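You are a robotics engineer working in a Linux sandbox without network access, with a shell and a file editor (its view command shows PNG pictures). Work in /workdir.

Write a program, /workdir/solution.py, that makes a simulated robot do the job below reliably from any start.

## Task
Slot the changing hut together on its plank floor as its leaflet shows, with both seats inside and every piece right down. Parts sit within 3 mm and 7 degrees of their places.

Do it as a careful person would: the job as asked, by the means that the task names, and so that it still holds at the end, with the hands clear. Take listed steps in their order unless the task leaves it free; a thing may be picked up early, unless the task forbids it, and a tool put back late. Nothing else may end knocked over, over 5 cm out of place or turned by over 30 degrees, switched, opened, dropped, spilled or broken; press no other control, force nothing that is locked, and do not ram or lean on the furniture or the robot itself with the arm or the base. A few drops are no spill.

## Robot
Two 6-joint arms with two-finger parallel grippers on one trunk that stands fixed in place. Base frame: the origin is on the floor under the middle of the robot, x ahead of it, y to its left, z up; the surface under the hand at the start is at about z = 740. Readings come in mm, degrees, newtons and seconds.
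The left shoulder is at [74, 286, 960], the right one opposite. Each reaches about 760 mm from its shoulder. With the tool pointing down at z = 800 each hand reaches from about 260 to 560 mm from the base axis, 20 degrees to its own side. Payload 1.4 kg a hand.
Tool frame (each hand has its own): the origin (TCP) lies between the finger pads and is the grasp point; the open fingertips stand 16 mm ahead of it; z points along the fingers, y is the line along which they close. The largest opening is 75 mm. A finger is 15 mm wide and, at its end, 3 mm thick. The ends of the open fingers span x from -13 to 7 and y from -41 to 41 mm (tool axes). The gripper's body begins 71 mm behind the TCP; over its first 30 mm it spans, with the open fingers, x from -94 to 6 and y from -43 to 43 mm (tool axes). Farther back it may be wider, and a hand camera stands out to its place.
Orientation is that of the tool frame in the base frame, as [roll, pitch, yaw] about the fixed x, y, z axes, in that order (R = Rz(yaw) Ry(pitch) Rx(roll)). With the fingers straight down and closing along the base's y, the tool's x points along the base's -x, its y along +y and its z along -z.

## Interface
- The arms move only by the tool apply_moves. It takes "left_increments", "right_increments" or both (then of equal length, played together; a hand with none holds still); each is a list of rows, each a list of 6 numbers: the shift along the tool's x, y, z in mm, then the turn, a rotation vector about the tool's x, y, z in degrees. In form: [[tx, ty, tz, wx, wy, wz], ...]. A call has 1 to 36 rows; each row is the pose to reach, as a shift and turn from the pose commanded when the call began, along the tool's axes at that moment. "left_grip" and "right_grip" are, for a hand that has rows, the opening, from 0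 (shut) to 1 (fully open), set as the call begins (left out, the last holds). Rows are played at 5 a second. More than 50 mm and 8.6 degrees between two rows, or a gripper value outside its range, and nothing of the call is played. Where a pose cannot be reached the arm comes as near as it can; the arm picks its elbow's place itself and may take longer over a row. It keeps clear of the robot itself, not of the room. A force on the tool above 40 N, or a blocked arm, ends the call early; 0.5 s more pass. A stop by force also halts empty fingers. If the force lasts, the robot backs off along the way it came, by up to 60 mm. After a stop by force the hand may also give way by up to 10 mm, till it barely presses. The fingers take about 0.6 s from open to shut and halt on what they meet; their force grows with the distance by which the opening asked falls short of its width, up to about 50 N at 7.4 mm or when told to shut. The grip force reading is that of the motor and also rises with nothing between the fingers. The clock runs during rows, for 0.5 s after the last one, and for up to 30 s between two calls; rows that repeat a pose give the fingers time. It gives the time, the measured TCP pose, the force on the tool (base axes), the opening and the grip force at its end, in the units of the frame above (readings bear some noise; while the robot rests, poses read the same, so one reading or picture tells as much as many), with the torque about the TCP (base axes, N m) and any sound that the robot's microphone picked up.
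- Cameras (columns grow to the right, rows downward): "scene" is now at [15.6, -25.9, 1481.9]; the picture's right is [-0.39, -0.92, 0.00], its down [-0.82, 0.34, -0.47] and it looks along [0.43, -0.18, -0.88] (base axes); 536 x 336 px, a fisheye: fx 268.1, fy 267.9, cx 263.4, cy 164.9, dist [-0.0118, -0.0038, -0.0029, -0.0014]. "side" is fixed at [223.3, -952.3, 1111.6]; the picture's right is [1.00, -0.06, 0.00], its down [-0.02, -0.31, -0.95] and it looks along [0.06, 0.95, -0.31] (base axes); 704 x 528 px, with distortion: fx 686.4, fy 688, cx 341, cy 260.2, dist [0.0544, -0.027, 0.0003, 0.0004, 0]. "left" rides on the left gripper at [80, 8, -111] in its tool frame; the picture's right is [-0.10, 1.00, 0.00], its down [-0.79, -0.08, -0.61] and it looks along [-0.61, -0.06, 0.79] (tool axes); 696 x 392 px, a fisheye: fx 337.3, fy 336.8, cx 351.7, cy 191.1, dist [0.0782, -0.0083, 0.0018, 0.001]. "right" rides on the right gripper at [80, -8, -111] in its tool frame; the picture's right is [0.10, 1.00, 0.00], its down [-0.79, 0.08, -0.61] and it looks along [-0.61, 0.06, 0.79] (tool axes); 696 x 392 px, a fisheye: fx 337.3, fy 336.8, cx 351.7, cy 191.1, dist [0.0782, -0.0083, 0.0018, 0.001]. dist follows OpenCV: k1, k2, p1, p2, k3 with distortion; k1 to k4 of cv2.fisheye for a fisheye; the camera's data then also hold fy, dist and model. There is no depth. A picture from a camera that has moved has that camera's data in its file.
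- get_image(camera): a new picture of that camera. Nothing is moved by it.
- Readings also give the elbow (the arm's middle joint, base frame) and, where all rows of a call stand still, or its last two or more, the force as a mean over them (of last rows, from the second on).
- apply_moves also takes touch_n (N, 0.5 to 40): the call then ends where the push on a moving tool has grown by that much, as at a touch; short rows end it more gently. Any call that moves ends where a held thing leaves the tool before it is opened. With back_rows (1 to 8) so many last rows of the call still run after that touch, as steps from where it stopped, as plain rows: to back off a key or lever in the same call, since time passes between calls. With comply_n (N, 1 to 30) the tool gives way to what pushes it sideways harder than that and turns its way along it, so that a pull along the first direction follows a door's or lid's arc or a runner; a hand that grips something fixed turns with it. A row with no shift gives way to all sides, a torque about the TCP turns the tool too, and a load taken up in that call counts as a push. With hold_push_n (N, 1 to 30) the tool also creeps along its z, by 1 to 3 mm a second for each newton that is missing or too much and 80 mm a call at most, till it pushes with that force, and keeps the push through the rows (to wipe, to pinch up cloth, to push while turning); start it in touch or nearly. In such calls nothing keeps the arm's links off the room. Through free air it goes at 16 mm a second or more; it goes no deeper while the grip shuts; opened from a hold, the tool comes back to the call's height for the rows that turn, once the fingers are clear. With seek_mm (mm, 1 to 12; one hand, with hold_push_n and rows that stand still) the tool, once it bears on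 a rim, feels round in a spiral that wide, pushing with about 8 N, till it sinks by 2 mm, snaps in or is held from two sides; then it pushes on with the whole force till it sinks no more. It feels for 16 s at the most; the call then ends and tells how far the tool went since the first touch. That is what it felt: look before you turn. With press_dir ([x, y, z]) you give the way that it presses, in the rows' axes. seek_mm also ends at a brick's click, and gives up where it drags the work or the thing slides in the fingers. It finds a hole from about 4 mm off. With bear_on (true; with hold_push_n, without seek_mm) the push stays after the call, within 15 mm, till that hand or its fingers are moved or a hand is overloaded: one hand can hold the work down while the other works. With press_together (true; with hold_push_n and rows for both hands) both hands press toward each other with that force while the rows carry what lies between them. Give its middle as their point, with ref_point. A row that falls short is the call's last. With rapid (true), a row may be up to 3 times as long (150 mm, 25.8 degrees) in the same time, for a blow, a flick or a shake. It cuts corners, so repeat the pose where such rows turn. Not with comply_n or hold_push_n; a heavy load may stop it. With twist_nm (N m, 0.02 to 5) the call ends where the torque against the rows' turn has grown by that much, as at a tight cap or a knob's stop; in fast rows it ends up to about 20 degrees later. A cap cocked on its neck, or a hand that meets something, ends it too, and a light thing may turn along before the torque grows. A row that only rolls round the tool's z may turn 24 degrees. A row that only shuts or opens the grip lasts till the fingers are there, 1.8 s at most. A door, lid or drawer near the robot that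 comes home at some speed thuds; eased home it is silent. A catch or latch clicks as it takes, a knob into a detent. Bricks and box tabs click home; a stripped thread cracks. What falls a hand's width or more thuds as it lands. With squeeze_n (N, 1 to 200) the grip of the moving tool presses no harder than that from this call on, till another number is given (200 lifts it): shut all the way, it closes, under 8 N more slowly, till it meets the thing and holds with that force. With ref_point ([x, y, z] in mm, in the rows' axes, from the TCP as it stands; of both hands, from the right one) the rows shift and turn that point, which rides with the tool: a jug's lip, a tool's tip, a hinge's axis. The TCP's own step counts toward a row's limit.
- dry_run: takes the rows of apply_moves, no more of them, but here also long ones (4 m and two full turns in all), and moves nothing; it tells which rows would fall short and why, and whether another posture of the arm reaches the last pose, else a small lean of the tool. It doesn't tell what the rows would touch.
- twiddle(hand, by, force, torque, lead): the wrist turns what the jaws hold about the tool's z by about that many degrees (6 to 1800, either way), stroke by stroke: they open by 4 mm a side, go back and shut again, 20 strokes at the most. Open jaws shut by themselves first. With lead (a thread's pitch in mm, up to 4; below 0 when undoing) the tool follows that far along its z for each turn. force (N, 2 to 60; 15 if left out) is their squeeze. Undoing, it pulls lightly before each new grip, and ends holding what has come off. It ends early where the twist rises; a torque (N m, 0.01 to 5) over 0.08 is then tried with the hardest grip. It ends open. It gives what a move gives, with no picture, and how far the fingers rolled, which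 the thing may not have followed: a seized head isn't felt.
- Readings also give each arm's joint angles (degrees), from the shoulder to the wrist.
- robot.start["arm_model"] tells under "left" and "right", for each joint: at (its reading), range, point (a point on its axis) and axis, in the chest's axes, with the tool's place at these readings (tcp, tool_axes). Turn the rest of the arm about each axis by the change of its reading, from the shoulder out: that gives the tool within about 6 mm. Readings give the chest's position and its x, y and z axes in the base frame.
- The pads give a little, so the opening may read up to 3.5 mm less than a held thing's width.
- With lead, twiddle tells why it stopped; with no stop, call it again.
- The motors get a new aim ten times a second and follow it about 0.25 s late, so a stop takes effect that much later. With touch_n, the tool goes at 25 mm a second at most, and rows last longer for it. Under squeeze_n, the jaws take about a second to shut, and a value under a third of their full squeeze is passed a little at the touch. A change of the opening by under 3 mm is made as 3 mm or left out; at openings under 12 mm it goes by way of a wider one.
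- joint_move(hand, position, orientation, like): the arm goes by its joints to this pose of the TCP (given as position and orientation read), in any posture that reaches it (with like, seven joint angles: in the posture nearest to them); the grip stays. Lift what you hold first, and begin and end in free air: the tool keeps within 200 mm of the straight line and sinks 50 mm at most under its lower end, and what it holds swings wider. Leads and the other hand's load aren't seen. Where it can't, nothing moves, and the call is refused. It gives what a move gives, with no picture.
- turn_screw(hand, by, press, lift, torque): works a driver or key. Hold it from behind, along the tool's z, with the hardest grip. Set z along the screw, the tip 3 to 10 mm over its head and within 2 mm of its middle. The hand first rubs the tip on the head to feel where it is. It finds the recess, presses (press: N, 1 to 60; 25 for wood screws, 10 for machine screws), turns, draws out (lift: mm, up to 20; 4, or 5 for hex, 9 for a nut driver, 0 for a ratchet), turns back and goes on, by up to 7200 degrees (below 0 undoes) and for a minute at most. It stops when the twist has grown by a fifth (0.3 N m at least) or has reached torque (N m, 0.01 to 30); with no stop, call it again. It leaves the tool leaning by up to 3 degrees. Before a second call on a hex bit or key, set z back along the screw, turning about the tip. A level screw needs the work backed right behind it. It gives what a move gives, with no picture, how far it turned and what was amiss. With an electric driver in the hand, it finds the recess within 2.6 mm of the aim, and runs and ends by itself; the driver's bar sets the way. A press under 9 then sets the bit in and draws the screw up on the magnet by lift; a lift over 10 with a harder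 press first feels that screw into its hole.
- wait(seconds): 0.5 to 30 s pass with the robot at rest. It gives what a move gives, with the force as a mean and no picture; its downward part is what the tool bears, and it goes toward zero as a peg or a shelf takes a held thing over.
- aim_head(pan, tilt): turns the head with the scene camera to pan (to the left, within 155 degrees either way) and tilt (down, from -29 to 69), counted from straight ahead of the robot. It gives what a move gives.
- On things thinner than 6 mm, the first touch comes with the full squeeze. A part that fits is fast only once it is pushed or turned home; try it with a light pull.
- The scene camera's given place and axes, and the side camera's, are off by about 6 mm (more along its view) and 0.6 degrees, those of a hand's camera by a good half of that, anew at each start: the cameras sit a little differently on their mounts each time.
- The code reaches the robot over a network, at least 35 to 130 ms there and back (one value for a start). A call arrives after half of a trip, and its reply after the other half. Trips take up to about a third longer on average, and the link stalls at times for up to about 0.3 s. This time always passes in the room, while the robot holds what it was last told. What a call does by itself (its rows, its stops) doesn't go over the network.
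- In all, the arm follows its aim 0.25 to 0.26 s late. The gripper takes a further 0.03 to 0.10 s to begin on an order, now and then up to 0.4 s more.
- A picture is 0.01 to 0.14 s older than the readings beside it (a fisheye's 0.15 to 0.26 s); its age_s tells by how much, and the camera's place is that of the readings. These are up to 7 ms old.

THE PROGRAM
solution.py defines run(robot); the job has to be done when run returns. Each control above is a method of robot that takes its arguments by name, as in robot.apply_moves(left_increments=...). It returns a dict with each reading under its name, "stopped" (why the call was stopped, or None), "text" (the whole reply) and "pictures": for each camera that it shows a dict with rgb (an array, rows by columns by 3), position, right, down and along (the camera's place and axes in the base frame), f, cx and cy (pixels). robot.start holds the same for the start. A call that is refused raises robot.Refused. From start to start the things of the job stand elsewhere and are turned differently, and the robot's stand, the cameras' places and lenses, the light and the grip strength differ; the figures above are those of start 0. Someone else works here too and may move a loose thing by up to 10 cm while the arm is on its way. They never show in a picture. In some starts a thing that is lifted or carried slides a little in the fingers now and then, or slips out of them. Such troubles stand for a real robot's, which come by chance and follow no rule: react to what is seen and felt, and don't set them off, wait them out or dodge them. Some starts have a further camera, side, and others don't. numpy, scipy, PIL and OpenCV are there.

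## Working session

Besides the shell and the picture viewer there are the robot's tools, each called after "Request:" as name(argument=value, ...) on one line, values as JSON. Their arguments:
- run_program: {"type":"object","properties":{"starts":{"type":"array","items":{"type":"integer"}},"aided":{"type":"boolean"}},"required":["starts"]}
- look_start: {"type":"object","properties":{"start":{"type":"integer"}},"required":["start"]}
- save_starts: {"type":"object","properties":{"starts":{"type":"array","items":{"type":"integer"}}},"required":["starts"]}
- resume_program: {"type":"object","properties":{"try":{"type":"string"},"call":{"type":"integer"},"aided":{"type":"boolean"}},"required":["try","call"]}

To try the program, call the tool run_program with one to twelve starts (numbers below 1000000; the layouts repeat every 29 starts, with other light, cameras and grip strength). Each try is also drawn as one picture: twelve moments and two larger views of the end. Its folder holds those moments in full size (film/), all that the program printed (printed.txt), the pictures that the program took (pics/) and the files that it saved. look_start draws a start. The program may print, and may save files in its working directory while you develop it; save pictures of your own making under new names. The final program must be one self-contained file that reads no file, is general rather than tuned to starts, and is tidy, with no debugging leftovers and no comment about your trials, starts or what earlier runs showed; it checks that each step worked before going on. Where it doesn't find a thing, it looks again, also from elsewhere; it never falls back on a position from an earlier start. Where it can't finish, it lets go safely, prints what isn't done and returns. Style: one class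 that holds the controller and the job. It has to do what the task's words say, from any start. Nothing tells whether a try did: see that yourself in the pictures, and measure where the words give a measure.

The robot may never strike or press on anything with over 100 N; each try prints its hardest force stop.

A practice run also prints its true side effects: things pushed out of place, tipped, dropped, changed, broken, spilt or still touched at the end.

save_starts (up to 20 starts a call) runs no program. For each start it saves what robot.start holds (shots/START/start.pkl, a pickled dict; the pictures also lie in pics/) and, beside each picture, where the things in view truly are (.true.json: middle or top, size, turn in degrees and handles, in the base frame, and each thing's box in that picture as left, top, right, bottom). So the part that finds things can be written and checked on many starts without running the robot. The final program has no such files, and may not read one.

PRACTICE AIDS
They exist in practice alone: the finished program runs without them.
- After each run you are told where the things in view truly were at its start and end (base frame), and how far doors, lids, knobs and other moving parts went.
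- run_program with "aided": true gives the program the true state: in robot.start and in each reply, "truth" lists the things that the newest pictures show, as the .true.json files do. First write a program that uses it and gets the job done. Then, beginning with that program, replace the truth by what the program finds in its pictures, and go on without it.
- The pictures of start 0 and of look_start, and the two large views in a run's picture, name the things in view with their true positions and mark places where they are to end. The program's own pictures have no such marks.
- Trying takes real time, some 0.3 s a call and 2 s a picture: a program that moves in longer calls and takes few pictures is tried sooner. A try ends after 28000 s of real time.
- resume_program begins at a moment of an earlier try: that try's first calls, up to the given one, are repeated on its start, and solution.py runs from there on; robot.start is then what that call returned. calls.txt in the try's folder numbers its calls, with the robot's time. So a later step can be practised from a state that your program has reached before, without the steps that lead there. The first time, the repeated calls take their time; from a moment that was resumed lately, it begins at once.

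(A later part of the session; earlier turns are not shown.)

```bash
cd /workdir; cat dev/src/10_job.py
```

```text
class HutBuilder:
    """The controller for both arms, and the job."""

    def __init__(self, robot):
        self.robot = robot
        self.lenses = {}
        self.base = flat(-435, 30, -762)    # the robot's base frame; a guess until the board is found
        self.lost = False                   # the last look did not show the board where it was thought to be
        self.board, self.beam = body(shape(board_faces()), SAME), body(shape(box(*BEAM, BLACK)), self.base, masks=True)
        self.finger = {side: shape(finger_faces(side)) for side in (-1, 1, 0)}
        self.finger_skin = {side: skin(finger_faces(side), 4) for side in (-1, 1)}
        self.palm, self.palm_skin = [shape(faces) for faces in palm_blocks()], skin(sum(palm_blocks(), []), 10)
        self.parts = leaflet_steps()
        self.floor, *self.steps = self.parts
        self.arms = [self.arm_of(name) for name in ("left", "right")]

    # ------------------------------------------------------------- the job

    def build(self):
        """Goes through the leaflet, and again for any piece that a later one has disturbed."""
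        try:
            for arm in self.arms:
                self.hurry(arm, list(np.linspace(arm.aim, PARKED, 20)))
            self.get_bearings()
            self.draw_nearer()
            for part in self.steps * 3:
                self.install(part)
        except Trouble as trouble:
            print(f"Stopped: {trouble}.")
        for arm in self.arms:
            with suppress(Trouble):
                self.travel(arm, PARKED)
        undone = [part.name for part in self.steps if not self.sits(part)]
        print(f"Not in place: {', '.join(undone)}." if undone else "The hut is built.")

    def get_bearings(self):
        """Finds the work board, and how each free hand and its camera truly lie."""
        for arm in self.arms:
            self.travel(arm, PARKED)
        self.find_board()
        for arm, side in zip(self.arms, (1, -1)):
            if arm.part:
                continue
            for angles in self.lookouts(arm, np.array([-60, 130 * side, 0]), side * np.array([-20, -50, 0]), (10, 30)):
                self.travel(arm, angles)
                if not arm.mounted:
                    self.find_camera(arm)
                if arm.mounted and self.look([arm])[0].found:
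                    break
            else:
                raise Trouble(f"the {arm.name} hand's camera does not show the work board")

    def draw_nearer(self):
        """If the back wall's rack is out of easy reach, draws the board's end a little nearer by the wall in front."""
        arm, (back, front) = self.arms[1], [part for part in self.steps if part.name.endswith("wall")]
        way = min((inv(self.base) @ back.pose)[0, 3] - EASY_REACH, 50)
        if way < 15:
            return
        self.survey()
        moves = [self.taking(arm, front, grip, front.pose) for grip in grips_at([(0, 50, 0)], 3, 20)]
        move = min(moves, key=lambda move: move.cost + move.grip.cost)
        if move.cost == np.inf:
            return
        with suppress(Trouble):
            self.grasp(move)
            start = aim = arm.tool
            for _ in range(5):
                rest = way + difference(start, arm.tool)[0]
                if rest > 4:
                    aim = frame((-min(rest, 30), 0, 0)) @ aim
                    self.glide(arm, aim)
        if arm.part:
            self.base = self.beam.pose = frame(-difference(start, arm.tool)[:3]) @ self.base
            self.let_go(move)
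        front.pose, front.seen = move.source, False
        self.get_bearings()

    def install(self, part):
        """Takes one piece to its place in the hut, unless it sits there, and tries again after any trouble."""
        move = None
        for _ in range(16):
            try:
                self.survey()
                if not self.holder(part):
                    if part.host:
                        self.install(part.host)
                    if self.sits(part):
                        return
                    if part.host and self.sits(part, (3.3, 3, 30, 7.5)):
                        self.straighten(part)
                        continue
                    move = self.plan(part)
                    if part.host and not self.on_floor(move.source) and not self.on_floor(move.goal):
                        self.twirl(move)
                        continue
                    self.pick(move)
                self.put(move)
            except Trouble as trouble:
                print(f"The {part.name}: {trouble}.")
                part.troubles.append(str(trouble))
                hopeless = part.troubles.count(str(trouble)) >= 4
                if self.lost:
                    with suppress(Trouble):
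                        self.get_bearings()
                if move:
                    self.recover(move, hopeless or len(part.troubles) % 2 == 0)
                if hopeless:
                    break
        if self.holder(part):
            self.recover(move, True)
        if not self.sits(part):
            raise Trouble(f"the {part.name} would not go in")

    def holder(self, part):
        return next((arm for arm in self.arms if arm.part is part), None)

    def recover(self, move, put_back):
        """Counts a trouble against the grip, and feels whether the piece is still held.

        A piece that is home is let go. Any other is drawn straight out of what it is in, and may be set down again.
        """
        arm, part = move.arm, move.part
        move.grip.cost += 1.5
        home = self.over(part, move.goal) and self.miss(part, move.goal).height < 4
        with suppress(Trouble):
            if arm.part:
                self.fingers(arm, 0)
                if arm.gap < .8:
                    arm.part, part.seen = None, False
            if arm.part and self.over(part, move.goal) and not home:
                self.draw_out(arm, move.goal, part.guides[0][0])
            if arm.part and put_back and not home:
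                stops = self.free(part, sum(part.stops, [])) if part.lies else []
                costs = [self.placing(arm, part, self.true_grip(move), stop).cost - 4 * stop[2, 2] for stop in stops]
                goal = (stops + [move.source])[np.argmin(costs + [99])]
                self.put(Record(**dict(vars(move), goal=goal)), False)
        with suppress(Trouble):
            if arm.part and (put_back or home):
                part.seen = False
                self.let_go(move)

    @staticmethod
    def true_grip(move):
        return Record(pose=inv(move.arm.hold), width=move.grip.width)

    @staticmethod
    def recognised(part):
        """Whether the last look has shown a piece. A faint likeness will do for one that can't lie just anyhow.

        One that is hidden from there is trusted once it has been looked for again from elsewhere.
        """
        return part.seen or not part.lies and part.score > .15 or part.count <= 12 and part.troubles

    def check_scene(self):
        if self.lost or not self.floor.seen:
            raise Trouble("the work board or the plank floor has moved")

    def grasp(self, move):
        """Looks at the piece from close by and takes hold of it, gently at first."""
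        arm, part, grip = move.arm, move.part, move.grip
        self.fingers(arm, self.opening(arm, part, grip, move.postures[0]))
        self.travel(arm, move.postures[2])
        spread = (3, 3, 1.5, 1, 1, 3) if part.loose else (.3, .3, .3, 1.5, part.swivel, part.swivel)
        for scale in 1, 3:
            self.look([arm], part, np.multiply(scale, spread))
            self.check_scene()
            if self.recognised(part):
                break
        if not self.recognised(part) or norm(difference(move.source, part.pose)) > 12:
            raise Trouble("it is no longer where it was seen")
        try:
            self.reach(arm, part.pose @ move.approach)
            for force in 7, 200:
                self.fingers(arm, 0, squeeze_n=force)
            if not max(.8, grip.width - 4) < arm.gap < grip.width + 2:
                raise Trouble("the fingers missed it")
        except Trouble:
            part.seen = False
            self.let_go(move)
            raise
        arm.part, arm.hold = part, self.squared(part, inv(arm.tool) @ part.pose, inv(grip.pose))

    def pick(self, move):
        """Takes hold of the piece and lifts it, unless it only has to be set right."""
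        self.grasp(move)
        if not self.over(move.part, move.goal):
            self.lift(move.arm, self.lifted(move.part, move.arm.tool))

    def twirl(self, move):
        """Turns the flag where it stands in its rack. Its foot stays in the hole."""
        self.grasp(move)
        arm, path = move.arm, [move.arm.aim]
        first, last = (np.arctan2(-tool[0, 1], tool[1, 1]) for tool in (arm.tool, move.goal @ move.grip.pose))
        for yaw in np.linspace(np.degrees(first - last), 0, 40):
            path.append(self.solve(arm, displaced(move.goal, (0, 0, 2, 0, 0, yaw)), path[-1], arm.hold)[0])
        self.follow(arm, path, 12)
        self.let_go(move)
        move.part.pose, move.part.seen = move.goal.copy(), False

    def straighten(self, flag):
        """Pinches the flag's pennant where it ought to be, which turns it into the plane of the pads."""
        moves = [self.taking(arm, flag, grip, flag.goals[0]) for arm, grip in product(self.arms, flag.pinches)]
        move = min(moves, key=lambda move: move.cost + move.grip.cost)
        if move.cost == np.inf:
            raise Trouble("no hand can reach its pennant")
        self.fingers(move.arm, 40)
        self.travel(move.arm, move.postures[2])
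        self.look([move.arm])
        self.check_scene()
        flag.pose = flag.goals[0].copy()
        flag.seen = flag.host.seen = False
        try:
            self.reach(move.arm, flag.pose @ move.approach)
            self.fingers(move.arm, 0, squeeze_n=7)
        finally:
            self.let_go(move)
        self.survey()
        if not self.sits(flag):
            raise Trouble("it stays turned")

    @staticmethod
    def squared(part, hold, planned):
        """How a piece lies in the hand once the pads have pressed it into their middle plane. A pole keeps its turn."""
        step, pole = difference(planned, hold), planned[:3, 2] * bool(part.host)
        return displaced(planned, step * (1, 0, 1, 0, 1, 0) + np.r_[0, 0, 0, pole * (pole @ step[3:])])

    def lift(self, arm, goal):
        """Raises the tool from where it truly is to the goal, and wiggles it if its piece sticks."""
        self.relax(arm)
        self.glide(arm, goal)
        for more in 0, 6, 12, 18:
            if arm.tool[2, 3] > goal[2, 3] - 10:
                return
            self.shake(arm, [arm.aim, self.solve(arm, raised(goal, more), arm.aim)[0]], 2)
        raise Trouble("it sticks")

    def draw_out(self, arm, goal, top):
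        """Lifts the held piece straight up, unless it is clear of a guide that is this high over its place."""
        height = self.miss(arm.part, goal).height
        if height < top + 8:
            self.lift(arm, raised(arm.tool, top + 15 - height))

    @staticmethod
    def over(part, goal):
        """Whether a piece is so near its place that it can be brought there in a straight line."""
        miss = difference(goal, part.pose)
        return norm(miss[:2]) < 25 and norm(miss[3:]) < 15

    @staticmethod
    def miss(part, goal):
        """How far a piece's feet are beside their place, and how far the highest is over it."""
        misses = apply(part.pose, part.feet) - apply(goal, part.feet)
        return Record(beside=misses[:, :2].mean(0), height=misses[:, 2].max())

    @contextmanager
    def watched(self, move):
        """Has the free hand look on, if there is room for it, and gives the hands whose cameras see the work."""
        watcher, path = self.other(move.arm), self.way_to_watch(move)
        if path is None:
            yield [move.arm]
            return
        try:
            self.fingers(watcher, 75)
            self.hurry(watcher, path)
            yield [watcher, move.arm]
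        finally:
            self.hurry(watcher, path[np.abs(np.array(path) - watcher.aim).max(1).argmin()::-1])

    def put(self, move, wary=True):
        """Carries the piece over its place, sinks it home, lets go and looks how it sits."""
        arm, part, goal = move.arm, move.part, move.goal
        final = self.final(part, goal)
        if not self.over(part, goal):
            posture = self.solve(arm, goal, NEUTRAL, arm.hold)[0]
            self.travel(arm, self.solve(arm, self.hover(part, goal), posture, arm.hold)[0])
        with self.watched(move) as eyes:
            hanging = self.miss(part, goal).height > part.guides[0][0]
            self.check_hold(eyes, part, hanging)
            self.check_scene()
            if wary and hanging:
                self.check_grip(move, eyes)
            for guide in part.guides:
                self.enter(arm, goal, eyes, *guide)
            part.loose = bool(part.lies) and not final
            self.press_home(arm, goal, eyes)
            if part.play and final:
                self.centre(arm, goal, eyes)
            if final and self.miss(part, goal).height > 5.5 and len(part.troubles) < 2:
                raise Trouble("it does not go right down")
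            self.let_go(move)
            if part.host and final:
                self.look(eyes, part.host, (1, 1, 1, .5, .5, .5))
            dropped = [goal.copy()] * int(self.miss(part, goal).height > 3)
            self.choose(eyes, part, dropped + [part.pose], (1, 1, 1.5, 2.5, 2.5, 1 + 2 * part.swivel))
            part.seen = part.seen and self.faced(part, eyes)
        for flag in self.steps:
            if flag.host and (flag is part or flag.host is part and self.over(flag, flag.goals[0])):
                flag.seen = False       # its turn only shows from above
        self.survey()
        if final and not self.sits(part):
            raise Trouble("it does not sit right")

    def check_hold(self, eyes, part, hanging=True):
        """Finds how the piece lies in the fingers, and where the piece is that it is to go into.

        A pole only shows how far it has slid while it hangs free.
        """
        if part.host and self.over(part, part.goals[0]):
            self.look(eyes, part.host, (3, 1.5, 1, 1, 1, 1), hanging)
            part.host.seen = part.host.score > .33      # a hand that close sees it at a grazing angle
            if not self.sits(part.host, (5.5, 5.5, 7, 7.5)):
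                raise Trouble(f"the {part.host.name} has moved")
        for scale in (1, 3) if hanging or not part.host else (.05,):
            swivel = part.swivel * (scale if part.lies else 1)
            self.look(eyes, part, (3 * scale, max(.5, swivel / 3), 3 * scale, swivel, 2.5 * scale, swivel), hanging)
            if part.seen:
                return

    def check_grip(self, move, eyes):
        """Makes sure that the piece was seen in the hand, and that the hand has room to put it in as it lies there."""
        arm, part = move.arm, move.part
        if not self.recognised(part):
            raise Trouble("it is not to be seen in the hand")
        slide = difference(inv(arm.hold), move.grip.pose)
        if part.repeat and (norm(slide[:3]) > 4 or part.troubles) and self.faced(part, eyes):
            shifted = [part.pose @ frame((count * part.repeat, 0, 0)) for count in (0, -1, 1)]
            self.choose(eyes, part, shifted, (1, .5, 1, .4, 1, .4))     # it may have been fitted two stripes off
        part.leeway = max(part.leeway, 2)
        if norm(slide[3:]) > 8 and self.placing(arm, part, self.true_grip(move), move.goal).cost == np.inf:
            raise Trouble("it lies askew in the hand")

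    def enter(self, arm, goal, eyes, top, through, *sway):
        """Lowers the held piece through a guide. Where it misses, it aims anew and may feel about with a sway."""
        part, aside = arm.part, np.zeros(3)
        for attempt in range(8):
            miss = self.miss(part, goal)
            if miss.height < through and norm(miss.beside) < 6:
                return
            self.draw_out(arm, goal, top)
            if attempt == 7:
                break
            if attempt:
                self.glide(arm, raised(goal, top + 15), arm.hold)
                self.check_hold(eyes, part)
            aim = frame(aside) @ goal
            self.glide(arm, raised(aim, top + 15), arm.hold)
            self.glide(arm, raised(aim, through - 3), arm.hold, 3)
            if any(sway):
                if attempt and self.miss(part, goal).height > through:
                    turns = np.linspace(0, 2 * np.pi, 17)[1:, None] * (1, 2) * (-1) ** attempt
                    places = np.c_[sway * np.sin(turns), np.linspace(top - 1, top - 9, 16)]
                    self.urge(arm, [aim @ frame(place) for place in places], 12)
                self.urge(arm, [raised(aim, through - 10)], 2 if attempt else 4)
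            self.check_hold(eyes, part, False)
            spiral = np.array([np.cos(2.4 * attempt), np.sin(2.4 * attempt)])
            aside[:2] = .6 * np.clip(difference(part.pose, aim)[:2], -4, 4) + min(.5 * attempt, 1.2) * spiral
        self.glide(arm, self.hover(part, goal), arm.hold)
        raise Trouble("it does not slip in")

    def urge(self, arm, poses, swings):
        """Takes the held piece through poses close by: with a shake or, where it is in a piece that yields, slowly."""
        path = [arm.aim]
        for pose in poses:
            path.append(self.solve(arm, pose, path[-1], arm.hold)[0])
        if arm.part.host:
            self.follow(arm, path, 3)
        else:
            self.shake(arm, path, swings)

    def press_home(self, arm, goal, eyes):
        """Presses the held piece down till it is home, it sinks no more, or the fingertips are on the ground."""
        miss = self.miss(arm.part, goal)
        for depth in 6, 6, 9, 12:
            tips = apply(arm.tool, [(-6, 0, 16), (6, 0, 16)])[:, 2].min() - self.ground(*arm.tool[:2, 3])
            if min(miss.height, tips) < 1.5:
                return
            self.urge(arm, [raised(goal, max(miss.height - 30, -depth / (2 if arm.part.host else 1)))], 4)
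            self.check_hold(eyes, arm.part, False)
            before, miss = miss, self.miss(arm.part, goal)
            if before.height - .4 < miss.height < 2.6:
                return

    def centre(self, arm, goal, eyes):
        """Centres a piece that has play along the ridge, or its host by it, aiming beyond by a share of the miss."""
        part, aim = arm.part, raised(goal, .5)
        for share in 0, .6, .5, .4, .4:
            miss = difference(part.pose, goal)
            if part.host:
                miss[1] = min((difference(part.host.pose, place) for place in part.host.goals), key=norm)[1]
            if abs(miss[1]) < 1.1 and abs(miss[5]) < 1.5:
                return
            aim = displaced(aim, (share or bool(part.host)) * miss * (0, 1, 0, 0, 0, 1))
            self.urge(arm, [aim], 2)
            self.check_hold(eyes, part, False)

    def let_go(self, move):
        """Eases the arm, opens the fingers and draws them straight back."""
        arm = move.arm
        self.relax(arm)
        self.fingers(arm, self.opening(arm, move.part, move.grip, arm.angles), squeeze_n=200)
        arm.part = None
        self.glide(arm, withdrawn(arm.tool))

    def sits(self, part, slack=None):
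        """Whether a piece was seen right down in its place. In its slot it may lean by as much as the slot lets it."""
        eased = part.slack + len(part.troubles) * np.array([.15, .15, .5, 2])
        *beside, yaw, lean = slack or np.minimum(eased, (3.3, 3, 6.5, 7.5))
        for goal in part.goals * part.seen:
            miss, turn = self.miss(part, goal), difference(goal, part.pose)[3:]
            if max(norm(miss.beside / beside), abs(turn[2]) / yaw, abs(miss.height) / 3, norm(turn[:2]) / lean) < 1:
                return True
        return False
```

```bash
cd /workdir; cat dev/src/15_arms.py dev/src/17_plan.py
```

```text
    # ---------------------------------------------------------------- arms

    def arm_of(self, name):
        """An arm's geometry, and what is known so far of how its true place differs from its readings."""
        start = self.robot.start
        model = start["arm_model"][name]
        chest, tool = frame(start["chest position"]), frame(model["tcp"])
        chest[:3, :3], tool[:3, :3] = (Rotation.from_matrix(np.transpose(axes)).as_matrix()
                                       for axes in (start["chest axes"], model["tool_axes"]))
        axes, limits = np.array(model["axis"])[JOINTS], np.array(model["range"])[JOINTS]
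        doubts = [2] * 6 + [0, .3, .4, 1.5, 1.5, 0] + [.5] * 6 + [0] * 6 + [1.5] * 3 + [.4] * 3
        arm = Record(name=name, chest=chest, flange=tool, axes=axes / norm(axes, axis=1, keepdims=True),
                     points=np.array(model["point"])[JOINTS], rest=np.array(model["at"])[JOINTS],
                     low=limits[:, 0] + (3, 3, 31, 2, 3, 3), high=limits[:, 1] - (3, 3, 3, 2, 3, 3),
                     errors=np.zeros(len(doubts)), doubt=np.diag(np.square(doubts)), rest_error=np.zeros(6),
                     seen=NEUTRAL, mounted=False, part=None, hold=None)
        self.read(arm, start)
        arm.aim = arm.angles
        camera = self.base @ self.view_of(name, start["pictures"][name]).reading
        arm.mount = inv(self.posture(arm, arm.angles).read) @ camera
        return arm

    def posture(self, arm, angles):
        """Where the motors put the tool at these angles (read), and where it then truly is (tool)."""
        pose, axes, points = self.base @ arm.chest, np.empty((6, 3)), np.empty((6, 3))
        for i, turn in enumerate(angles - arm.rest):
            axes[i], points[i] = pose[:3, :3] @ arm.axes[i], apply(pose, arm.points[i])
            joint = frame(turn=arm.axes[i] * turn)
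            joint[:3, 3] = arm.points[i] - joint[:3, :3] @ arm.points[i]
            pose = pose @ joint
        read = pose @ arm.flange
        rates = twists(axes, points, read[:3, 3])
        masses = np.array([points[2], points[3], apply(read, (-35, 0, -100))])
        levers = cross(axes[:, None], masses - points[:, None])[..., 2]
        loads = (levers * (np.arange(6)[:, None] < (2, 3, 6))).sum(1) / 100
        shifts, own = np.eye(6), np.zeros((6, 6))
        shifts[:, 3:] = twists(np.eye(3), 0, read[:3, 3])
        own[:3, :3] = own[3:, 3:] = read[:3, :3]
        terms = np.hstack([rates, rates * loads, rates * (angles - NEUTRAL) / 100, shifts, own])
        nearness = np.exp(-((angles - arm.seen) ** 2).sum() / 40 ** 2)
        return Record(read=read, tool=displaced(read, terms @ arm.errors + nearness * arm.rest_error),
                      axes=axes, points=points, rates=rates, terms=terms, friction=FRICTION + DRAG * np.abs(loads))

    def spread(self, arm):
        """How far the tool may be from where it is thought to be, as a covariance."""
        terms = self.posture(arm, arm.angles).terms
        return terms @ arm.doubt @ terms.T + np.diag(np.square([.9] * 3 + [.3] * 3))

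    def learn(self, arm, tool, improve):
        """Takes note of the tool's true pose; with improve, also of the joints' offsets and sag that it tells of."""
        posture = self.posture(arm, arm.angles)
        error = difference(posture.read, tool)
        if improve:
            gain = arm.doubt @ posture.terms.T @ inv(self.spread(arm))
            arm.errors = arm.errors + gain @ (error - posture.terms @ arm.errors)
            arm.doubt = arm.doubt - gain @ posture.terms @ arm.doubt
        arm.rest_error, arm.seen = error - posture.terms @ arm.errors, arm.angles
        self.update(arm)

    def update(self, arm):
        arm.tool = self.posture(arm, arm.angles).tool
        if arm.part:
            arm.part.pose = arm.tool @ arm.hold

    def read(self, arm, reply):
        """Takes an arm's readings. The tool's pose is read more finely than the joints, so it refines them."""
        pose = frame(reply[arm.name + "_position"])
        pose[:3, :3] = Rotation.from_euler("xyz", reply[arm.name + "_orientation"], degrees=True).as_matrix()
        angles = np.array(reply[arm.name + "_joint angles"])[JOINTS]
        posture = self.posture(arm, angles)
        miss = posture.rates.T @ difference(posture.read, self.base @ pose)
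        arm.angles = angles + np.linalg.solve(posture.rates.T @ posture.rates + np.eye(6), miss)
        arm.gap = reply[arm.name + "_finger_gap"]
        self.update(arm)

    def solve(self, arm, goal, angles=NEUTRAL, hold=SAME):
        """Joint angles that bring the tool, or what it holds, to the goal, and the miss.

        The joints truly stand otherwise than they are read, and they have to be within their limits both ways.
        """
        angles, reached = self.descend(arm, "tool", goal, angles, hold)
        if (np.minimum(angles - arm.low, arm.high - angles) < (8, 8, 30, 15, 8, 8)).any():
            possible = self.descend(arm, "read", reached, angles, hold)[1]
            if norm(difference(reached, possible)) > .3:
                angles, reached = self.descend(arm, "tool", possible, angles, hold)
        return angles, difference(reached, goal)

    def descend(self, arm, kind, goal, angles, hold):
        """The angles that bring this kind of pose nearest to the goal, and that pose. At a limit the turn gives way."""
        weights = np.array([1, 1, 1, .3, .3, .3])
        for turn in range(30):
            posture = self.posture(arm, angles)
            pose = getattr(posture, kind) @ hold
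            miss, rates = difference(pose, goal), twists(posture.axes, posture.points, pose[:3, 3]) * weights[:, None]
            for _ in range(4):
                step = np.linalg.solve(rates.T @ rates + 1e-3 * np.eye(6), rates.T @ (miss * weights))
                blocked = (angles <= arm.low) & (step < 0) | (angles >= arm.high) & (step > 0)
                if not blocked.any():
                    break
                rates[:, blocked] = 0
            size = np.abs(step).max()
            angles = np.clip(angles + step * 20 / max(size, 20), arm.low, arm.high)
            if size < .02 or turn > 8 and size < .01 * norm(miss):
                break
        return angles, pose

    # -------------------------------------------------------------- moving

    def play(self, arm, path, **options):
        """Commands one set of joint angles after the other, with rows between them where a step is too long."""
        path = [arm.aim] + list(path)
        path = [angles for a, b, step in zip(path, path[1:], np.diff(self.lengths(arm, path)))
                for angles in np.linspace(a, b, int(step / 41) + 2)[1:]]
        for first in range(0, len(path), 36):
            command = inv(self.posture(arm, arm.aim).read)
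            rows = [six(command @ self.posture(arm, angles).read).tolist() for angles in path[first:first + 36]]
            try:
                reply = self.robot.apply_moves(**{arm.name + "_increments": rows}, **options)
            except self.robot.Refused as refusal:
                raise Trouble(f"the {arm.name} arm refused a move ({refusal})") from None
            arm.aim = path[first + len(rows) - 1]
            for each in self.arms:
                self.read(each, reply)
            if reply["stopped"] or "out of reach" in reply["text"]:
                short = norm(difference(self.posture(arm, arm.aim).tool, arm.tool)[:3])
                self.anchor()
                if reply["stopped"] or short > 15:
                    raise Trouble(f"the {arm.name} arm stopped short ({reply['stopped'] or 'out of reach'})")

    def anchor(self):
        """Sends both arms to where they are, so that their commands are known again."""
        for arm in self.arms:
            arm.aim = arm.angles
            pose, like = inv(self.base) @ self.posture(arm, arm.aim).read, np.zeros(7)
            like[JOINTS] = arm.aim
            with suppress(self.robot.Refused):
                self.robot.joint_move(hand=arm.name, position=pose[:3, 3].tolist(), like=like.tolist(),
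                                      orientation=Rotation.from_matrix(pose[:3, :3]).as_euler("xyz", True).tolist())

    def relax(self, arm):
        """Commands an arm to where it is, so that it stops pressing."""
        self.play(arm, [arm.angles])

    def lengths(self, arm, path):
        """The way along a path, in mm, with a degree counted as 5 mm."""
        poses = [self.posture(arm, angles).read for angles in path]
        steps = np.array([difference(a, b) for a, b in zip(poses, poses[1:])]).reshape(-1, 2, 3)
        return np.r_[0, np.cumsum((norm(steps, axis=2) * (1, 5)).max(1) + 1e-6)]

    def follow(self, arm, path, pace):
        """Goes along a path by about pace mm a row, leading each joint by what its friction holds it back."""
        lengths = self.lengths(arm, path)
        if lengths[-1] < 1:
            return
        speeds = np.ones(int(lengths[-1] / pace) + 3)
        speeds[[0, -1]], speeds[[1, -2]] = .3, .7
        rows = between(path, lengths, np.r_[0, np.cumsum(speeds)] * lengths[-1] / speeds.sum())
        rows = [row + .9 * self.posture(arm, row).friction * np.clip(step / .03, -1, 1)
                for row, step in zip(rows[1:], np.diff(rows, axis=0))]
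        self.play(arm, rows + [rows[-1], path[-1]])

    def hurry(self, arm, path):
        """Follows a path through free air, and makes sure that the arm has got to its end."""
        self.follow(arm, path, 28)
        if np.abs(arm.aim - arm.angles).max() > 4:
            self.anchor()
            raise Trouble(f"the {arm.name} arm did not get where it was sent")

    def shake(self, arm, path, swings):
        """Goes along a short path, swinging the joints to and fro so that friction does not hold them off it."""
        posture, count = self.posture(arm, path[-1]), 4 * swings
        axes, ticks = posture.axes, np.arange(count + 8)
        signs = np.sign([1, 1, -axes[1] @ axes[2], -axes[1] @ axes[3], 1, -axes[0] @ axes[5] + 1e-9])
        sizes = np.interp(ticks, (0, count, count + 8), (1.4, 1.15, .7)) * np.resize([-1, -1, 1, 1], len(ticks))
        rows = between(path, np.linspace(0, count, len(path)), ticks) + sizes[:, None] * signs * posture.friction
        self.play(arm, list(rows) + [path[-1]])

    def line(self, arm, angles, goal, hold=SAME):
        """Joint angles along the straight line from a posture to a goal."""
        start = self.posture(arm, angles).tool @ hold
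        step, path = difference(start, goal), [angles]
        for share in np.linspace(0, 1, int(norm(step[:3]) / 15) + 2)[1:]:
            path.append(self.solve(arm, displaced(start, share * step), path[-1], hold)[0])
        return path

    def glide(self, arm, goal, hold=SAME, pace=8):
        """Brings the tool, or what it holds, straight and slowly to the goal."""
        self.follow(arm, self.line(arm, arm.aim, goal, hold), pace)

    def reach(self, arm, goal):
        """Glides the tool along its fingers to the goal, and takes a new run-up while it comes to rest off it."""
        aim = goal
        for allowed in 2, 2.5, 3, 3.5, 6:
            self.glide(arm, aim @ frame((0, 0, -18)))
            self.glide(arm, aim, pace=3)
            miss = apply(inv(goal), arm.tool[:3, 3])
            if norm(miss) < allowed:
                return
            if miss[2] < -12:
                break
            aim = aim @ frame(-.7 * miss)
        raise Trouble("something is in the fingers' way")

    def travel(self, arm, angles):
        """Takes an arm to a posture by a clear way, after the other arm has made room."""
        for mover, goal in [(self.other(arm), PARKED)] * (angles is not PARKED) + [(arm, angles)]:
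            if np.abs(mover.aim - goal).max() > 2:
                path = self.route(mover, goal)
                if path is None:
                    raise Trouble(f"the {mover.name} arm has no clear way")
                self.hurry(mover, path)

    def fingers(self, arm, gap, **options):
        self.play(arm, [arm.aim] * 3, **{arm.name + "_grip": min(gap / 75, 1)}, **options)

    def other(self, arm):
        return self.arms[arm is self.arms[0]]

    # ------------------------------------------------------------ planning

    def hand(self, tool, gap):
        """The bodies of a gripper. A narrow gap lies in the fingers' shadow, which hides what is in it."""
        fingers = [body(mesh, tool @ frame((0, side * gap / 2, 0)), masks=True)
                   for side, mesh in self.finger.items() if side or gap < 8]
        return fingers + [body(mesh, tool, masks=True) for mesh in self.palm]

    @staticmethod
    def skeleton(posture):
        """An arm's foot, shoulder, elbow and wrist, and the end of the motor that stands out from the wrist."""
        points, axis = posture.points, posture.axes[4]
        return np.vstack([points[0] - (0, 0, 60), points[1:4], points[4] + axis * (axis @ (points[4] - points[5]))])

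    def bulk(self, arm, angles, gap):
        """An arm as convex solids, with the room that the other arm has to leave it."""
        posture = self.posture(arm, angles)
        joints = self.skeleton(posture)
        cube = np.array(list(product((-1, 1), repeat=3)))
        ball = np.vstack([cube / np.sqrt(3), np.eye(3), -np.eye(3)])
        return ([b.shape.planes @ inv(b.pose) - (0, 0, 0, 28) for b in self.hand(posture.tool, gap)]
                + [hull(joints[i:i + 2, None] + 75 * ball) for i in range(4)])

    def obstacles(self, without=None):
        """The table with all that stands on it, room for the leaflet and the other toys, and the robot's body.

        The table and the board are taken a little smaller, as the fingertips may brush them.
        """
        leaflet = hull([(x, y, z) for y in (-900, 900) for x, z in ((140, -22), (340, 245), (340, -22))])
        toys = block(-400, 400, -900, -475, -22, 90)
        fixed = [block(*extent[:6]) + (0, 0, 0, 2) for extent in GROUND] + [leaflet, toys]
        return (fixed + [block(*extent) @ inv(self.base) for extent in TRUNK]
                + [p.shape.planes @ inv(p.pose) for p in self.parts if p is not without and p.pose is not None])

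    @staticmethod
    def distance(points, solids):
        """For each point, about how far it is from the nearest solid."""
        planes = np.vstack(solids).astype("f4")
        heights = planes[:, :3] @ points.T.astype("f4") + planes[:, 3:]
        ends = np.cumsum([len(s) for s in solids])
        return np.min([heights[end - len(s):end].max(0) for s, end in zip(solids, ends)], 0)

    def hand_skin(self, gap):
        fingers = [points + (0, side * gap / 2, 0) for side, points in self.finger_skin.items()]
        return np.vstack(fingers + [self.palm_skin])

    def own_room(self, posture, gap):
        """How far a hand, as it is commanded, stays from where the robot stops it for its beam and upper arm."""
        hand = apply(posture.read, self.hand_skin(gap))
        upper_arm = np.vstack([posture.points[0], np.linspace(*posture.points[1:3], 14)])
        return min(self.distance(apply(inv(self.base), hand), [self.beam.shape.planes]).min() - 6,
                   cdist(hand, upper_arm).min() - 52)

    def clearance(self, arm, angles, gap, solids, load=False):
        """The room around an arm, and with load around its piece. Wrist and camera need more than the fingers."""
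        posture, hand = self.posture(arm, angles), self.hand_skin(gap)
        links = between(self.skeleton(posture), range(5), np.linspace(2, 4, 15))
        points = [apply(posture.tool, hand), links]
        margins = [np.clip(-hand[:, 2] / 15, 0, 8), np.full(len(links), 45)]
        if load and arm.part:
            points.append(apply(posture.tool @ arm.hold, arm.part.skin))
            margins.append(np.zeros(len(points[-1])))
        room = (self.distance(np.vstack(points), solids) - np.concatenate(margins)).min()
        own = self.own_room(posture, gap)
        return room if own > 0 else min(room, own)

    def route(self, arm, angles, others=()):
        """A low way up, across and down that keeps clear of everything and of these other solids, or None."""
        other = self.other(arm)
        solids = self.obstacles(arm.part) + self.bulk(other, other.angles, other.gap) + list(others)
        rooms = [self.clearance(arm, end, arm.gap, solids, True) for end in (arm.aim, angles)]
        front = apply(self.base, (BEAM[1], 0, 0))[0]
        best, least = None, -12
        for height in 85, 110, 140, 170, 200, 240, 280, 50, -50:
            legs = []
            for end in arm.aim, angles:
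                pose = self.posture(arm, end).tool
                rise = max(height - pose[2, 3], 0)
                forward = np.clip(front + 130 - pose[0, 3], 0, max(rise - 20, 0))
                legs.append(self.line(arm, end, frame((forward, 0, rise)) @ pose) if rise else [end])
            count = int(np.abs(legs[0][-1] - legs[1][-1]).max() / 2.5) + 2
            path = legs[0][:-1] + list(np.linspace(legs[0][-1], legs[1][-1], count)) + legs[1][-2::-1]
            ways = self.lengths(arm, path)
            needs = np.minimum(np.minimum(rooms[0] + .2 * ways, rooms[1] + .2 * (ways[-1] - ways)) - 2, 20)
            spare = 0
            for i in np.random.default_rng(0).permutation(len(path)):
                room = self.clearance(arm, path[i], arm.gap, solids, True)
                spare = min(spare, room - needs[i] if room >= min(needs[i], 4) else -np.inf)
                if spare <= least:
                    break
            if spare > least:
                best, least = path, spare
            if least > -1:
                break
        return best

    def opening(self, arm, part, grip, angles):
        """How far to open the fingers round a piece: half way to where they would touch something else."""
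        solids = self.obstacles(part)
        touching = (spare for spare in range(24, 72, 4) if self.clearance(arm, angles, grip.width + spare, solids) < 0)
        return grip.width + next(touching, 72) / 2

    @staticmethod
    def hover(part, goal):
        """Where a piece is held, clear of everything, to be looked at before it is put down."""
        return frame((-part.away, 0, part.guides[0][0] + 17)) @ goal

    @staticmethod
    def lifted(part, tool):
        """The tool after a piece is lifted: a loose one along the fingers, any other straight out of its slot."""
        return tool @ frame((0, 0, -LIFT)) if part.loose else raised(tool, LIFT)

    def stations(self, arm, tool, above):
        """Gives the joint angles and the miss for the tool at a grip, above it, and drawn back from it."""
        angles = NEUTRAL
        for pose in tool, above, withdrawn(tool):
            angles, miss = self.solve(arm, pose, angles)
            yield angles, miss

    def rate(self, arm, part, tool, above, width, give, care):
        """The postures at one end of a move and their cost: how tilted, stretched and hemmed in they are."""
        cost, postures = 0, []
        for (angles, miss), tilt, weight in zip(self.stations(arm, tool, above), (give, give + 5, 20), (1, .3, 0)):
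            reached = norm(miss[:3]) < 1 and norm(miss[3:]) < tilt + part.leeway
            room = self.clearance(arm, angles, width + 12, self.obstacles(part)) + part.leeway if reached else 0
            if room < .5:
                return Record(cost=np.inf)
            cost += weight * (care * (max(75 - angles[2], 0) / 18) ** 2 + 8 / (room + 1)) + 8 * norm(miss[3:]) / tilt
            squeeze = max(1 - self.own_room(self.posture(arm, angles), width + 24) / 16, 0)
            cost += (2 * squeeze ** 2 + 10 * max(squeeze - .8, 0)) * (1 + len(part.troubles))
            postures.append(angles)
        return Record(cost=cost, postures=postures)

    def taking(self, arm, part, grip, source):
        """A move's first half. Close to the beam the hand may lean away from it, as far as the piece can follow."""
        cramped = (inv(self.base) @ source)[0, 3] < BEAM[1] + 90
        ways = []
        for lean in (0,) if not cramped else (0, 10, 20) if part.loose else (0, 4):
            approach = grip.pose @ frame((0, 0, lean / 4), (np.copysign(lean, (source @ grip.pose)[0, 1]), 0, 0))
            tool = source @ approach
            way = self.rate(arm, part, tool, self.lifted(part, tool), grip.width, 16 - lean / 2, .7)
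            vars(way).update(arm=arm, part=part, grip=grip, source=source, approach=approach, cost=way.cost + lean / 3)
            ways.append(way)
        return min(ways, key=lambda way: way.cost)

    def placing(self, arm, part, grip, goal):
        """A move's second half."""
        return self.rate(arm, part, goal @ grip.pose, self.hover(part, goal) @ grip.pose, grip.width, part.give, 1)

    def moves(self, part, source, goals, limit, known):
        """The moves that take a piece to one of these goals for less than the limit. known keeps the rated halves."""
        def half(rate, place):
            key = rate, arm.name, id(grip), id(place)
            if key not in known:
                known[key] = rate(arm, part, grip, place)
            return known[key]

        def downward(place):
            return place[2] @ grip.pose[:, 2] < -.3

        for grip, arm in product([grip for grip in part.grips if grip.cost + 1 < limit], self.arms):
            for goal in filter(downward, goals * bool(downward(source))):
                if self.final(part, goal) and grip.cost + half(self.placing, goal).cost >= limit:
                    continue
                move = half(self.taking, source)
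                if grip.cost + move.cost >= limit:
                    break
                cost = grip.cost + move.cost + half(self.placing, goal).cost
                if cost < limit:
                    yield Record(**dict(vars(move), goal=goal, cost=cost))

    @staticmethod
    def final(part, goal):
        return any(goal is place for place in part.goals)

    def free(self, part, stops):
        """Those of the stops where the piece would stand clear of the others."""
        solids = self.obstacles(part)
        return [stop for stop in stops if self.distance(apply(raised(stop, 22), part.skin), solids).min() > 3]

    def plan(self, part):
        """A piece's next move: the first of the easiest way to its place, with as little leeway as will do."""
        known = {}
        for part.leeway, limit in (0, 4), (0, 6), (0, 8), (0, 11), (2, 11), (0, 15), (0, 99), (2, 99), (5, 99):
            move = self.next_move(part, limit, known.setdefault(part.leeway, {}))
            if move:
                return move
        raise Trouble("no hand can take it to its place")

    def next_move(self, part, limit, known):
        """A move to the piece's place or, with a lower limit for each further move, to a stop on the way there."""
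        def best(goals):
            return min(self.moves(part, part.pose, goals, limit, known), key=lambda move: move.cost, default=None)

        move, onward = best(part.goals), part.goals
        for kind in [] if move else part.stops:
            limit, stops = limit - 2, [stop for stop in self.free(part, kind) if norm(difference(part.pose, stop)) > 15]
            for stop in stops:
                if (first := best([stop])) and any(self.moves(part, stop, onward, limit, known)):
                    return first
            onward = onward + stops
        return move

    def viewpoints(self, arm, point, solids, yaws, pitches, distances, sides=(0,)):
        """Clear postures in which a hand's camera sees the point just below the open fingers, or to a side of them."""
        for yaw, pitch, side in product(yaws, pitches, sides):
            turn = hand_pose((0, 0, 0), yaw, pitch)
            for distance in distances:
                sight = arm.mount[:3, 3] + distance * np.array([-.41, side, .91]) / np.hypot(1, side)
                angles, miss = self.solve(arm, frame(point - apply(turn, sight)) @ turn)
                if norm(miss) < 5 and angles[2] > 42 and self.clearance(arm, angles, 75, solids) > 25:
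                    yield angles
                    break

    def lookouts(self, arm, point, yaws, pitches, distance=290):
        """Viewpoints that keep the hand above anything that may lie on the table unseen."""
        solids = self.obstacles() + [block(-300, 200, -500, 500, -20, 60)]
        return self.viewpoints(arm, point, solids, yaws, pitches, np.add(distance, (0, 50, 110)))

    def way_to_watch(self, move):
        """The free hand's way to where its camera best sees what the working hand's own camera can't, or None."""
        arm, watcher, part, grip = move.arm, self.other(move.arm), move.part, inv(move.arm.hold)
        busy = [solid for angles, _ in self.stations(arm, move.goal @ grip, self.hover(part, move.goal) @ grip)
                for solid in self.bulk(arm, angles, 45)]
        busy += [part.shape.planes @ inv(pose) for pose in (move.goal, self.hover(part, move.goal))]
        pose = raised(move.goal, part.guides[-1][0] + 10)
        tool = pose @ grip
        near = [p for p in self.parts if p is not part and p.pose is not None and norm(p.pose[:2, 3]) < 150]
        near += self.hand(tool, move.grip.width) + [self.beam]
        things = [(part.shape, pose)] + [(b.shape, b.pose) for b in near]
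        point = apply(pose, (0, 0, part.skin[:, 2].mean() / 2))
        drop = max(point[2] - 60, 0)        # a high piece is watched from farther off, together with the plank floor

        def worth(angles):
            seat = self.posture(watcher, angles).tool
            camera = seat @ watcher.mount
            own = [(b.shape, b.pose) for b in self.hand(seat, 75)]
            owners = self.render(self.lenses[watcher.name], camera, things + own)[2]
            size, floor = np.sqrt([(owners == 0).sum(), (owners == 1).sum()])
            sight = (point - camera[:3, 3]) / norm(point - camera[:3, 3])
            return size * (.3 + abs(sight @ tool[:3, 1])) * (min(.3 + floor / 250, 1) if part.play else 1)

        inward = -np.sign(self.posture(watcher, NEUTRAL).points[0, 1] - self.base[1, 3])
        yaws, distances = inward * np.arange(-20, 131, 25), np.add((210, 260, 320, 380), .8 * drop)
        postures = self.viewpoints(watcher, point - (0, 0, drop), self.obstacles(part) + busy, yaws, (10, 25, 40, 55),
                                   distances, (-.8, -.4, 0, .4, .8))
        postures = sorted(postures, key=worth, reverse=True)[3 * len(part.troubles):]
        paths = (self.route(watcher, angles, busy) for angles in postures[:24])
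        return next((path for path in paths if path), None)
```

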